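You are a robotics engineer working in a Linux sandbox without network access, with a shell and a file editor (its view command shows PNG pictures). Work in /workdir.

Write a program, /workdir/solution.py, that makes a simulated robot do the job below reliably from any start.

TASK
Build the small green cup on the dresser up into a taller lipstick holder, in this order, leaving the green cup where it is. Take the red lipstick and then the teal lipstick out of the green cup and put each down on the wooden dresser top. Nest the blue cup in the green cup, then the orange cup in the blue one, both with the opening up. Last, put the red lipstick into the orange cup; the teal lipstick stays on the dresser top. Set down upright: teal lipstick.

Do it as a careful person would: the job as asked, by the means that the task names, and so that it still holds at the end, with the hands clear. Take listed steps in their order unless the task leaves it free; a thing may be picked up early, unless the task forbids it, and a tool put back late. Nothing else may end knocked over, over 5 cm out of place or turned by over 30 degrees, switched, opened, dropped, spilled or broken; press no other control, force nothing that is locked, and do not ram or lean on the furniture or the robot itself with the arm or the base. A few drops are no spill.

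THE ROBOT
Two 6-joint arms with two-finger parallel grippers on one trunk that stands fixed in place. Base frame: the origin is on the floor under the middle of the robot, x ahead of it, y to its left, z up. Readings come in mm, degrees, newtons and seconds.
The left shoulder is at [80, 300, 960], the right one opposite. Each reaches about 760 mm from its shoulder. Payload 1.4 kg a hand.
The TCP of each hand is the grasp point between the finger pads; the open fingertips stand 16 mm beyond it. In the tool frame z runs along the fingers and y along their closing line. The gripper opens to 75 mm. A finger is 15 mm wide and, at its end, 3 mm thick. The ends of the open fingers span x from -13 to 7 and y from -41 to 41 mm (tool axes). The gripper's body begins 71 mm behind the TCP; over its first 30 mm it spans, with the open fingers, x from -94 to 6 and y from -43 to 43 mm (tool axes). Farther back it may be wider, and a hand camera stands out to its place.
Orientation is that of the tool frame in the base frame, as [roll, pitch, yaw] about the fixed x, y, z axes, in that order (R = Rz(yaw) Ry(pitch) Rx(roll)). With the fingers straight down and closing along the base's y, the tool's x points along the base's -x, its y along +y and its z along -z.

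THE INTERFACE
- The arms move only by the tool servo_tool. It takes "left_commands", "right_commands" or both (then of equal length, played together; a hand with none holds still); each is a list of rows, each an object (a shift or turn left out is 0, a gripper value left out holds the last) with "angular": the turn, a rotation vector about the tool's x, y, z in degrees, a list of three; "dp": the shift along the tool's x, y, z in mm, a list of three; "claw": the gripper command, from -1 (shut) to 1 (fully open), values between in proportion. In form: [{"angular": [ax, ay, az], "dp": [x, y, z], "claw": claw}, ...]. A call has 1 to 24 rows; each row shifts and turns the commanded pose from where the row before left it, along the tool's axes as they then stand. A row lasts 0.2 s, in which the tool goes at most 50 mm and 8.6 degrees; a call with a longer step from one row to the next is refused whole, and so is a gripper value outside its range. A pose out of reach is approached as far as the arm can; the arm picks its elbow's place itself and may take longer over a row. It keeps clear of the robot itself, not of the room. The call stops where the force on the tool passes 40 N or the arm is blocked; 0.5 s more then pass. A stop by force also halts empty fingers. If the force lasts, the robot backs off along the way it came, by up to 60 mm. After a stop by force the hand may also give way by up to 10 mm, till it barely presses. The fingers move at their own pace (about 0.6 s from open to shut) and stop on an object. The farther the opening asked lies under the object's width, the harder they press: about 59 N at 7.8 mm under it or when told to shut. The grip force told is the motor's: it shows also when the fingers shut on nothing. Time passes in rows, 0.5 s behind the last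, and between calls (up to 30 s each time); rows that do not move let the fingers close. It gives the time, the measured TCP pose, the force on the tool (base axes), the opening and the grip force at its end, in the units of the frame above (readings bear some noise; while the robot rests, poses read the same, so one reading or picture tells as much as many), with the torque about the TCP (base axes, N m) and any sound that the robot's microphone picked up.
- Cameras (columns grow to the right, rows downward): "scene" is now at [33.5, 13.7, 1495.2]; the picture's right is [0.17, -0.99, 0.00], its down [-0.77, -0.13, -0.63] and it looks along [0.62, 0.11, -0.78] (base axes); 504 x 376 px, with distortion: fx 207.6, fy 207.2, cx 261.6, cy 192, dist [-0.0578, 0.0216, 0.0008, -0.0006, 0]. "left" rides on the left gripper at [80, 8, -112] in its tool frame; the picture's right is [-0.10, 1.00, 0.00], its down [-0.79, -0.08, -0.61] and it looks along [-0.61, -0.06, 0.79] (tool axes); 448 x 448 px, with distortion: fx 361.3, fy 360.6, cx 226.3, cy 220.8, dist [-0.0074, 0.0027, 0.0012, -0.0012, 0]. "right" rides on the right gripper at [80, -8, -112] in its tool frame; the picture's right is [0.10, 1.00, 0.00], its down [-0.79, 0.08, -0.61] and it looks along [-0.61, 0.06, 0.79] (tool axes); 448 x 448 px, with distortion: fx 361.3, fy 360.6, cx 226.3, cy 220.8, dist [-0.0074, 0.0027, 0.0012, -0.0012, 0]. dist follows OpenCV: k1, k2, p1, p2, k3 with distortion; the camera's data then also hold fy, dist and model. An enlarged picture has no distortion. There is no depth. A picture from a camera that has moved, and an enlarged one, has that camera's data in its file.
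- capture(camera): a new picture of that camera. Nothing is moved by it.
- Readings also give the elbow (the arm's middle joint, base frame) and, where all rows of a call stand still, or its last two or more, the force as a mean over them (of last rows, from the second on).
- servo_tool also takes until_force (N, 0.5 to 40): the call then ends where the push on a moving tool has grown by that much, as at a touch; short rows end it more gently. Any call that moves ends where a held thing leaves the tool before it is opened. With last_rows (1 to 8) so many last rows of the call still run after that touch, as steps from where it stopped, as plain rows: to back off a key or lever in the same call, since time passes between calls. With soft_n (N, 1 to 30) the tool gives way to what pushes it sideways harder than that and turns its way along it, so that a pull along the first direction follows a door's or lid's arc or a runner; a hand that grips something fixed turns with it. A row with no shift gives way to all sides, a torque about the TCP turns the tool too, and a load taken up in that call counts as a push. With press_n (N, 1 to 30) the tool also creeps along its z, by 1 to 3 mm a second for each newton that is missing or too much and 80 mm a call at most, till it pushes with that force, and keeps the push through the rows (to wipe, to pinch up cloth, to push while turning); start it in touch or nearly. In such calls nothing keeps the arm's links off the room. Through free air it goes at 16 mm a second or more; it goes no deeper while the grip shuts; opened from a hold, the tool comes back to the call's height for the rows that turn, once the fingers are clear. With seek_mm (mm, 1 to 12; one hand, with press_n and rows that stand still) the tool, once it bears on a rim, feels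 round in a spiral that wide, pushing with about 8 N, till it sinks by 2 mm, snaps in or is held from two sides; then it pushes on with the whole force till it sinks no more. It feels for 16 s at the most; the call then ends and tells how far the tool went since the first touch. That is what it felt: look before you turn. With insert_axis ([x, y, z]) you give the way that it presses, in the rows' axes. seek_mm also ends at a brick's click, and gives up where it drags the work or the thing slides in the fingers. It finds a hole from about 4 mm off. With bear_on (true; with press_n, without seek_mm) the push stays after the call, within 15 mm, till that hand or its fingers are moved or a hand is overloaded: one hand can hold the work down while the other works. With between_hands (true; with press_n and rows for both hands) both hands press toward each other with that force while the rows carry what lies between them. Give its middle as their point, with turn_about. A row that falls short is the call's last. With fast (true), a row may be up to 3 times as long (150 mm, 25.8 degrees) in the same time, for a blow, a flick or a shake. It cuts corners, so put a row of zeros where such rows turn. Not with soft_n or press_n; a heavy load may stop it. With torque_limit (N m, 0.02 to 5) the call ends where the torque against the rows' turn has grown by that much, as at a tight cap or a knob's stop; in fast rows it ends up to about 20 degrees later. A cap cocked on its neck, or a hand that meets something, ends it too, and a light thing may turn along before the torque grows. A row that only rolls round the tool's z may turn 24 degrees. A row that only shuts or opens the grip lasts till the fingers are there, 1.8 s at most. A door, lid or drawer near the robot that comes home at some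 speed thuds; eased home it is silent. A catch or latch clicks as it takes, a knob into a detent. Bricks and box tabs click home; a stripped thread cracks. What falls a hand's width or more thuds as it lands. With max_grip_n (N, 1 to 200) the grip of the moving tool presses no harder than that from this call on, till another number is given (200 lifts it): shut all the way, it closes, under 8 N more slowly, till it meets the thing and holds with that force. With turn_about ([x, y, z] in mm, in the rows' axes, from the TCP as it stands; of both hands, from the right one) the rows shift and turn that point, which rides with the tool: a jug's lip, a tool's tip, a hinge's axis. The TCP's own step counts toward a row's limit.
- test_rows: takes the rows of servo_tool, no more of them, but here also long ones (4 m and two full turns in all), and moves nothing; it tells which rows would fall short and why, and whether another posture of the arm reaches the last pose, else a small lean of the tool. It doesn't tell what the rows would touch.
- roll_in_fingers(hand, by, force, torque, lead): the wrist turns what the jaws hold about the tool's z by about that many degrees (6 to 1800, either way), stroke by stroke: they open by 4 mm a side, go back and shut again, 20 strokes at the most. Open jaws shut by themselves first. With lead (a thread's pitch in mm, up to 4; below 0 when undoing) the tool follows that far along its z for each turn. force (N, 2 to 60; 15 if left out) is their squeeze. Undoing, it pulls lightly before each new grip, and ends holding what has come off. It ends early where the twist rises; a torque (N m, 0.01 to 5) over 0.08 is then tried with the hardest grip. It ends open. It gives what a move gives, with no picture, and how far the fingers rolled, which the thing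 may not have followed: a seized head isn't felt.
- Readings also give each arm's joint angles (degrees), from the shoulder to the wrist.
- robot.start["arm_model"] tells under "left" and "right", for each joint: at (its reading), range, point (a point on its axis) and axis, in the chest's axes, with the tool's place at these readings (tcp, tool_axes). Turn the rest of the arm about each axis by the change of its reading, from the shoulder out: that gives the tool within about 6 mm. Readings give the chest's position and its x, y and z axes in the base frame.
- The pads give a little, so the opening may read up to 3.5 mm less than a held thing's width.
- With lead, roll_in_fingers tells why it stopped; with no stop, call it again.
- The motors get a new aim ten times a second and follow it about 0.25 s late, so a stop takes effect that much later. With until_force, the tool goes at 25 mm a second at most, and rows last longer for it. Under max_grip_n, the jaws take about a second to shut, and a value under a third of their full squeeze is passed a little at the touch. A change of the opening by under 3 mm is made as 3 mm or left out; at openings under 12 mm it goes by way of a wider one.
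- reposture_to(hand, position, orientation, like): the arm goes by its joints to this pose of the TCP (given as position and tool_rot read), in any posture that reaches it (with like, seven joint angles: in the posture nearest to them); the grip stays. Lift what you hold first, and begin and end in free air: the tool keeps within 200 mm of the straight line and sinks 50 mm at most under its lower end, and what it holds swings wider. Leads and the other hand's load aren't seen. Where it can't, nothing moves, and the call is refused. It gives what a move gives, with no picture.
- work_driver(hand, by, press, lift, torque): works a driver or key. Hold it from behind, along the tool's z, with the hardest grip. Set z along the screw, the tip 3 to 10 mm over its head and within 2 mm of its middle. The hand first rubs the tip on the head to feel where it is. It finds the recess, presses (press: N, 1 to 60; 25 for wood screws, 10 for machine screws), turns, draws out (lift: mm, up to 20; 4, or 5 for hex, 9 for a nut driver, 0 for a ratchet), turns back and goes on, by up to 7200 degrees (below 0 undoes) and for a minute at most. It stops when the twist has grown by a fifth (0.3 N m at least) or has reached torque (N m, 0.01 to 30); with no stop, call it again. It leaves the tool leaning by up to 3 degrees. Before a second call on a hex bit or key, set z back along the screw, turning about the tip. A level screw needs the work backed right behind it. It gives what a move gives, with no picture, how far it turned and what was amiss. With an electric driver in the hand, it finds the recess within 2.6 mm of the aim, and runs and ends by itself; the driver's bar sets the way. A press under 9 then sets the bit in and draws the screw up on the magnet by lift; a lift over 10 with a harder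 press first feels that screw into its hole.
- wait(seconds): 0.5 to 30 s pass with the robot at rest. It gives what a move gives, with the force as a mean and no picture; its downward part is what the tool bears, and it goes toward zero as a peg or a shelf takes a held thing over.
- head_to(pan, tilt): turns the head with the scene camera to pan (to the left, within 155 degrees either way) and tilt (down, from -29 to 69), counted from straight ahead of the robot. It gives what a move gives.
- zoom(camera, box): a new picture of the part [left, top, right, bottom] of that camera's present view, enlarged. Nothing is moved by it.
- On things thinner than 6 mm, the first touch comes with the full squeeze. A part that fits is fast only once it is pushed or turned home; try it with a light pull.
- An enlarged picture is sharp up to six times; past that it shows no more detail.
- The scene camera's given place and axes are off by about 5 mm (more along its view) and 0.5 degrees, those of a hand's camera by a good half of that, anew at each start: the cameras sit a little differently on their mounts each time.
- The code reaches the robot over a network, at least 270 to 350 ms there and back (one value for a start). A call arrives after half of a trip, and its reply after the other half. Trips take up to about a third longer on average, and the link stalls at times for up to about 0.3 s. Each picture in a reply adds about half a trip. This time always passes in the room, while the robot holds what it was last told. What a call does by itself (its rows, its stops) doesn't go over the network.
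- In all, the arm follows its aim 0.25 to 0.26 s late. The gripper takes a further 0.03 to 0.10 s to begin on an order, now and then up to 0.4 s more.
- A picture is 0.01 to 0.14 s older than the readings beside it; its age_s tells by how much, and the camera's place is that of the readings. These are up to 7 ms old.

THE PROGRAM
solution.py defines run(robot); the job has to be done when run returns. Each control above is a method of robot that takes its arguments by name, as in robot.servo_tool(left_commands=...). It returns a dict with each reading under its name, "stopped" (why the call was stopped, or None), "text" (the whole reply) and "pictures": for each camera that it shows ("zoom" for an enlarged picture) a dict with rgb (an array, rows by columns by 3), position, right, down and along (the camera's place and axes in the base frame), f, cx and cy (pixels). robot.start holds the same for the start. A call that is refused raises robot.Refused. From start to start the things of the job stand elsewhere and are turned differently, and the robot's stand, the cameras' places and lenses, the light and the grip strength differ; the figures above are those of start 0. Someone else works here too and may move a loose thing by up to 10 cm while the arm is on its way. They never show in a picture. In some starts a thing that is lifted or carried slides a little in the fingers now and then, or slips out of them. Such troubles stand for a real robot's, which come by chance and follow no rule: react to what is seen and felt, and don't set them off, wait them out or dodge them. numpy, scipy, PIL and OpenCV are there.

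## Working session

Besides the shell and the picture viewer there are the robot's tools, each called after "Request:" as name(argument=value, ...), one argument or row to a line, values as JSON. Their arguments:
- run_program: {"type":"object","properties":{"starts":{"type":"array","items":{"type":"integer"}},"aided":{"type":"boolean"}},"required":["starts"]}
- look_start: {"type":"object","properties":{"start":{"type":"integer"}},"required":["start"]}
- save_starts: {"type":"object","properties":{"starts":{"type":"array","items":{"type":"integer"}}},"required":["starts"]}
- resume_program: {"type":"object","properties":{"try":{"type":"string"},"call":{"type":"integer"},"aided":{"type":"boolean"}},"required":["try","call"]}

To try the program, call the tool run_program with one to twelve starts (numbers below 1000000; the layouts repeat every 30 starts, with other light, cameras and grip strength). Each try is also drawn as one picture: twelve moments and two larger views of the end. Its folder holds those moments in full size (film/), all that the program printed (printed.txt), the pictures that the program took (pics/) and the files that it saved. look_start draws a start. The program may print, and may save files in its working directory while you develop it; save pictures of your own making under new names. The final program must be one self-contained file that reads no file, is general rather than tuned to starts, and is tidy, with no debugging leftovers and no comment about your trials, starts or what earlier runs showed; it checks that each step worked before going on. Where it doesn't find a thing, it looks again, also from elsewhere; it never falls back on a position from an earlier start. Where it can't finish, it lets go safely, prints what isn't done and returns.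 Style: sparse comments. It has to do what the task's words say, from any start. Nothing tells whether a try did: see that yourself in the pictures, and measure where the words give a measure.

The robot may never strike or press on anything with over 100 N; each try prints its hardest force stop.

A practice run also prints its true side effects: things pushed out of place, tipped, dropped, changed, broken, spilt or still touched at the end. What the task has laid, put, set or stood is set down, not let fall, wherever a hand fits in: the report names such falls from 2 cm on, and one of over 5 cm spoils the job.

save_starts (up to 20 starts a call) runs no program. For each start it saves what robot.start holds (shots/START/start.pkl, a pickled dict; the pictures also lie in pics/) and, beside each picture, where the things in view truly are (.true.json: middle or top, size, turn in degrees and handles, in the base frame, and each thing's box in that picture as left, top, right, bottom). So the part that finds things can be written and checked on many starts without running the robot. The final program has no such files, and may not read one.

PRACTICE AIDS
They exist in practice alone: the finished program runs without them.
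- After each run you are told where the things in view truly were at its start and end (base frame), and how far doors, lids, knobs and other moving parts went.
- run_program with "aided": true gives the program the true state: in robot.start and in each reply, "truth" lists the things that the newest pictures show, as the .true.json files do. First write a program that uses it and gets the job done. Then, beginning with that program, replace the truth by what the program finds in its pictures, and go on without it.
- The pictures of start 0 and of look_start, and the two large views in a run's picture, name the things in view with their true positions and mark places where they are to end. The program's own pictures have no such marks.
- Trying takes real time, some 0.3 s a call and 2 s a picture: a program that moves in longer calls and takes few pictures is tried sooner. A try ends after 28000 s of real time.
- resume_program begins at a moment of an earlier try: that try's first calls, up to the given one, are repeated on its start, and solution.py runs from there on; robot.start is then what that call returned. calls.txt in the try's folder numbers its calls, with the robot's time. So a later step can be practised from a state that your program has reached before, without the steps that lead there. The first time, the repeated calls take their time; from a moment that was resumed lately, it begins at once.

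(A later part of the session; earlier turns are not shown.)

```bash
cd /workdir && sed -n 110,165p runs/024_start15018/calls.txt | tr '\n' ';'; python3 - <<'E'
from PIL import Image, ImageDraw
import glob, json
d='runs/024_start15018/pics/'
names=['136_zoom','137_zoom','140_right','142_right','144_right','147_right','150_right','153_zoom','154_zoom','155_zoom','156_zoom','157_zoom','161_scene','162_zoom','163_zoom','164_zoom','168_zoom','169_zoom','171_right','173_right','188_zoom','189_zoom','190_zoom','192_right']
W=320
S=Image.new('RGB',(W*6,W*4))
for i,n in enumerate(names):
    im=Image.open(d+n+'.png').convert('RGB'); im.thumbnail((W,W))
    ImageDraw.Draw(im).text((3,3),n,fill=(255,255,0))
    S.paste(im,((i%6)*W,(i//6)*W))
S.save('pics/slip15018.png')
E
```

```text
110 203.7 s servo_tool;111 207.7 s servo_tool;112 208.0 s zoom;113 208.6 s zoom;114 215.1 s servo_tool;115 215.5 s capture;116 218.1 s servo_tool;117 218.4 s capture;118 221.0 s servo_tool;119 221.4 s capture;120 224.1 s servo_tool;121 226.2 s servo_tool;122 226.6 s capture;123 232.4 s servo_tool;124 232.8 s capture;125 235.0 s wait;126 236.1 s servo_tool;127 236.4 s zoom;128 237.1 s zoom;129 237.8 s zoom;130 238.5 s zoom;131 239.2 s zoom;132 241.3 s head_to;133 242.7 s wait;134 243.0 s capture;135 243.6 s zoom;136 244.2 s zoom;137 245.1 s zoom;138 247.6 s head_to;139 248.9 s wait;140 249.3 s capture;141 249.9 s zoom;142 250.4 s zoom;143 256.2 s servo_tool;144 256.5 s capture;145 258.9 s servo_tool;146 259.2 s capture;147 260.7 s servo_tool;148 261.8 s servo_tool;149 262.9 s servo_tool;150 264.0 s servo_tool;151 265.1 s servo_tool;152 266.1 s servo_tool;153 267.4 s servo_tool;154 270.4 s servo_tool;155 274.5 s servo_tool;156 276.2 s head_to;157 277.6 s wait;158 277.9 s capture;159 278.5 s zoom;160 279.1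 s zoom;161 280.1 s zoom;162 287.0 s servo_tool;163 287.6 s capture;164 290.2 s servo_tool;165 290.6 s capture;
```

View /workdir/pics/slip15018.png

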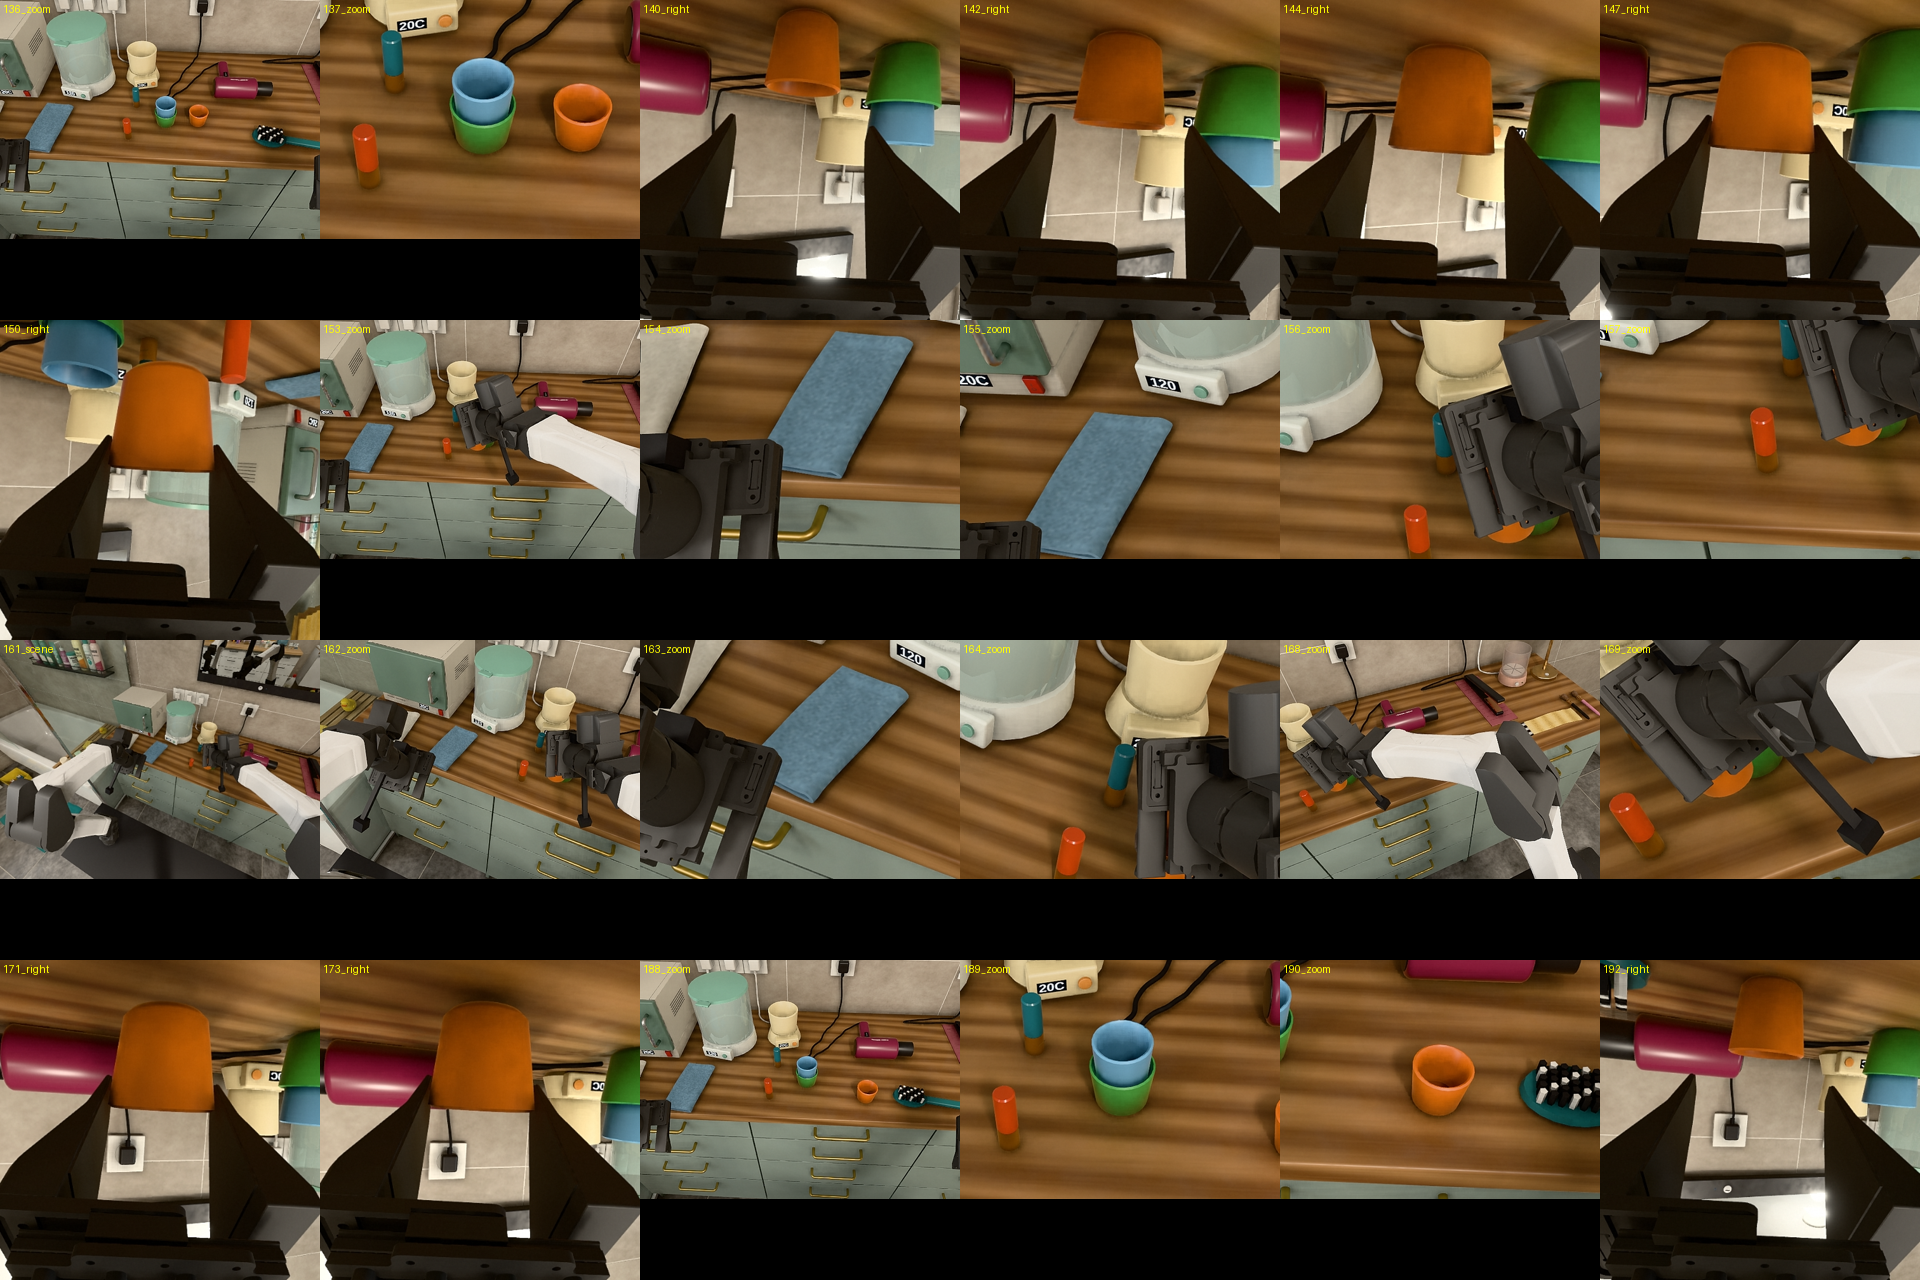

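```bash
cd /workdir && python3 - <<'E'
from PIL import Image, ImageDraw
d='runs/024_start15018/pics/'
names=['008_zoom','009_zoom','014_right','019_right','023_right','035_zoom','036_zoom','039_right','044_right','046_right','051_right','071_zoom']
W=400
S=Image.new('RGB',(W*4,W*3))
for i,n in enumerate(names):
    im=Image.open(d+n+'.png').convert('RGB'); im.thumbnail((W,W))
    ImageDraw.Draw(im).text((3,3),n,fill=(255,255,0))
    S.paste(im,((i%4)*W,(i//4)*W))
S.save('pics/slip15018.png')
E
cat runs/024_start15018/pics/023_right.json | head -c 800; grep -n "def " solution.py | sed -n 1,200p | tr '\n' ';'
```

```text
{"position": [516.3, -64.4, 928.1], "right": [-0.6977, 0.7136, -0.0626], "down": [-0.1016, -0.0122, 0.9947], "along": [0.7091, 0.7004, 0.0811], "f": 361.3, "cx": 226.3, "cy": 220.8, "fy": 360.6, "dist": [-0.0074, 0.0027, 0.0012, -0.0012, 0], "model": "radial", "age_s": 0.034}18:def unit(v):;23:def norm(v):;27:def turn(vector):;31:def turn_vector(matrix):;35:def turn_onto(a, b):;42:def across(axis):;47:def angle(a, b):;51:def doubt(shift, degrees):;56:def shortfall(have, want):;61:def risk(gap, want, harm):;67:def heading(degrees):;71:def tool_axes(azimuth, tilt):;79:    def __init__(self, p, axes):;82:    def __matmul__(self, other):;85:    def inverse(self):;88:    def apply(self, points):;91:    def shifted(self, by):;94:    def displaced(self, twist):;97:    def twist_to(self, other):;100:    def toward(self, other, part):;104:    def gap(self, other):;113:def cup_profile(foot, rim, height, wall):;129:    def __init__(self, name, middle, axis=UP):;139:    def top(self):;143:    def foot(self):;147:    def lean(self):;150:    def moved(self, pose):;155:    def with_doubt(self, shift, degrees):;160:    def seat(self, name):;165:    def distance(self, points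):;174:    def ring(self, phases):;178:    def corners(self, count=16):;182:    def hit(self, origin, rays):;206:    def outline(self, eye):;245:def linear(rgb):;249:def colour_masks(light):;258:def tint(light):;262:def head_cast(rgb):;269:def hand_cast(rgb):;276:    def __init__(self, picture, cast=1.0):;290:    def pixels(self, points):;294:    def rays(self, pixels):;298:    def at_height(self, pixels, z):;302:    def hide(self, points):;306:    def hide_colours(self, names, sought):;311:    def mask_of(self, name):;314:    def sample(self, image, pixels, border=0):;319:    def first_seen(self, pixels, things, coloured=False):;331:    def edges(self, thing, things, reach):;381:    def outline_count(self, thing, things):;384:    def fit(self, things, others=(), hand=None, mount=None, play=None, reaches=(10, 7, 5, 4, 3, 3, 3)):;430:    def grid(self, things, margin, step):;436:    def best_shift(self, things, others=(), reach=75, step=3):;453:    def overlap(self, thing, others=(), cells=40):;471:def fingers_at(points, opening):;475:def true_mount(view, mount, opening):;498:def read_pose(reply, side):;509:    def __init__(self, robot, side):;537:    def note(self, reply):;541:    def pose(self):;544:    def posture(self, p, axes):;546:        def dot(a, b):;549:        def in_plane(elevation):;569:    def spare_reach(self, angles):;574:    def strain(self, p, axes):;580:    def error_map(self, pose):;584:    def as_read(self, pose):;590:    def angles(self, pose):;593:    def command_for(self, read):;596:    def within_reach(self, read):;600:    def move(self, waypoints, pace=25):;624:    def play(self, rows):;634:    def rows_to(self, command):;644:    def miss(self, pose):;648:    def home_in(self, pose, pace=10):;653:    def lower(self, depth, further=0):;665:    def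 holding_at(self, middle):;671:    def grip(self, opening, **options):;675:    def is_holding(self):;680:    def view(self):;691:    def look(self, things, focus=()):;707:        def besides(group):;711:        def fit(group, reaches):;755:    def find_held(self, view, others):;769:def placed(name, middle, axis=UP, holder=None):;780:def lying(name, place, azimuth):;786:def stands_free(thing, others):;792:def patches(view, shape):;813:def guesses(view, name, found, near=None):;843:def find(name, found, overview, closer, expected=None):;872:def refine(thing, view, found):;888:    def __init__(self, view, things):;909:    def lookup(self, field, points):;913:    def height(self, points):;921:    def __init__(self, robot):;925:    def turn_to(self, pan, tilt):;932:    def zoom(self, point, width):;941:    def closer(self, thing):;948:    def survey(self, names, expected):;968:    def calibrate(self, found, views_of, views):;994:def finger_points(narrow, wide):;1001:def travel_points(opening, held):;1008:def grasps(thing):;1020:def ways_out(axes):;1028:    def __init__(self, things, ground, bad_grasps):;1031:    def others(self, name):;1034:    def cost(self, arm, p, axes, points, things):;1047:    def way_costs(self, arm, p, axes, things):;1053:    def way_out(self, arm, pose, name):;1056:    def contact_cost(self, arm, p, axes, raised, thing, extra):;1066:    def rise(self, thing):;1072:    def lifted(self, p, axes, thing):;1079:    def picking(self, arm, p, axes, thing, extra):;1082:    def placing(self, arm, held, middles, extra, holder):;1094:    def transfer(self, arms, thing, middles, extra, holder):;1115:    def spots(self, thing, later=()):;1134:    def swept(self, arms, name, holder):;1143:    def shadow(self, eye):;1149:    def rate(self, arm, poses):;1159:    def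 route(self, arm, goal):;1164:        def via(end, rise, pull):;1167:        def leg_cost(a, b):;1184:    def lookout(self, arm, hover):;1196:    def __init__(self, robot):;1202:    def recheck(self, names):;1213:    def survey(self):;1221:    def search(self, arm):;1236:    def steps_left(self):;1252:    def goals(self, thing, cup, avoid=()):;1263:    def transfer(self, name, cup):;1279:    def company(self, thing):;1281:        def root(other):;1286:    def look(self, arm, thing=None):;1299:    def take(self, arm, thing, pick):;1302:        def goal(back):;1305:        def cost():;1332:    def put_down(self, arm, middles, extra):;1341:    def put_in(self, arm, cup):;1345:        def hover():;1361:    def let_go(self, arm, middle, holder):;1372:    def unload(self, arm):;1385:    def withdraw(self, arm):;1400:    def advance(self):;1410:    def give_up(self):;1428:    def work(self):;1443:def run(robot):;
```

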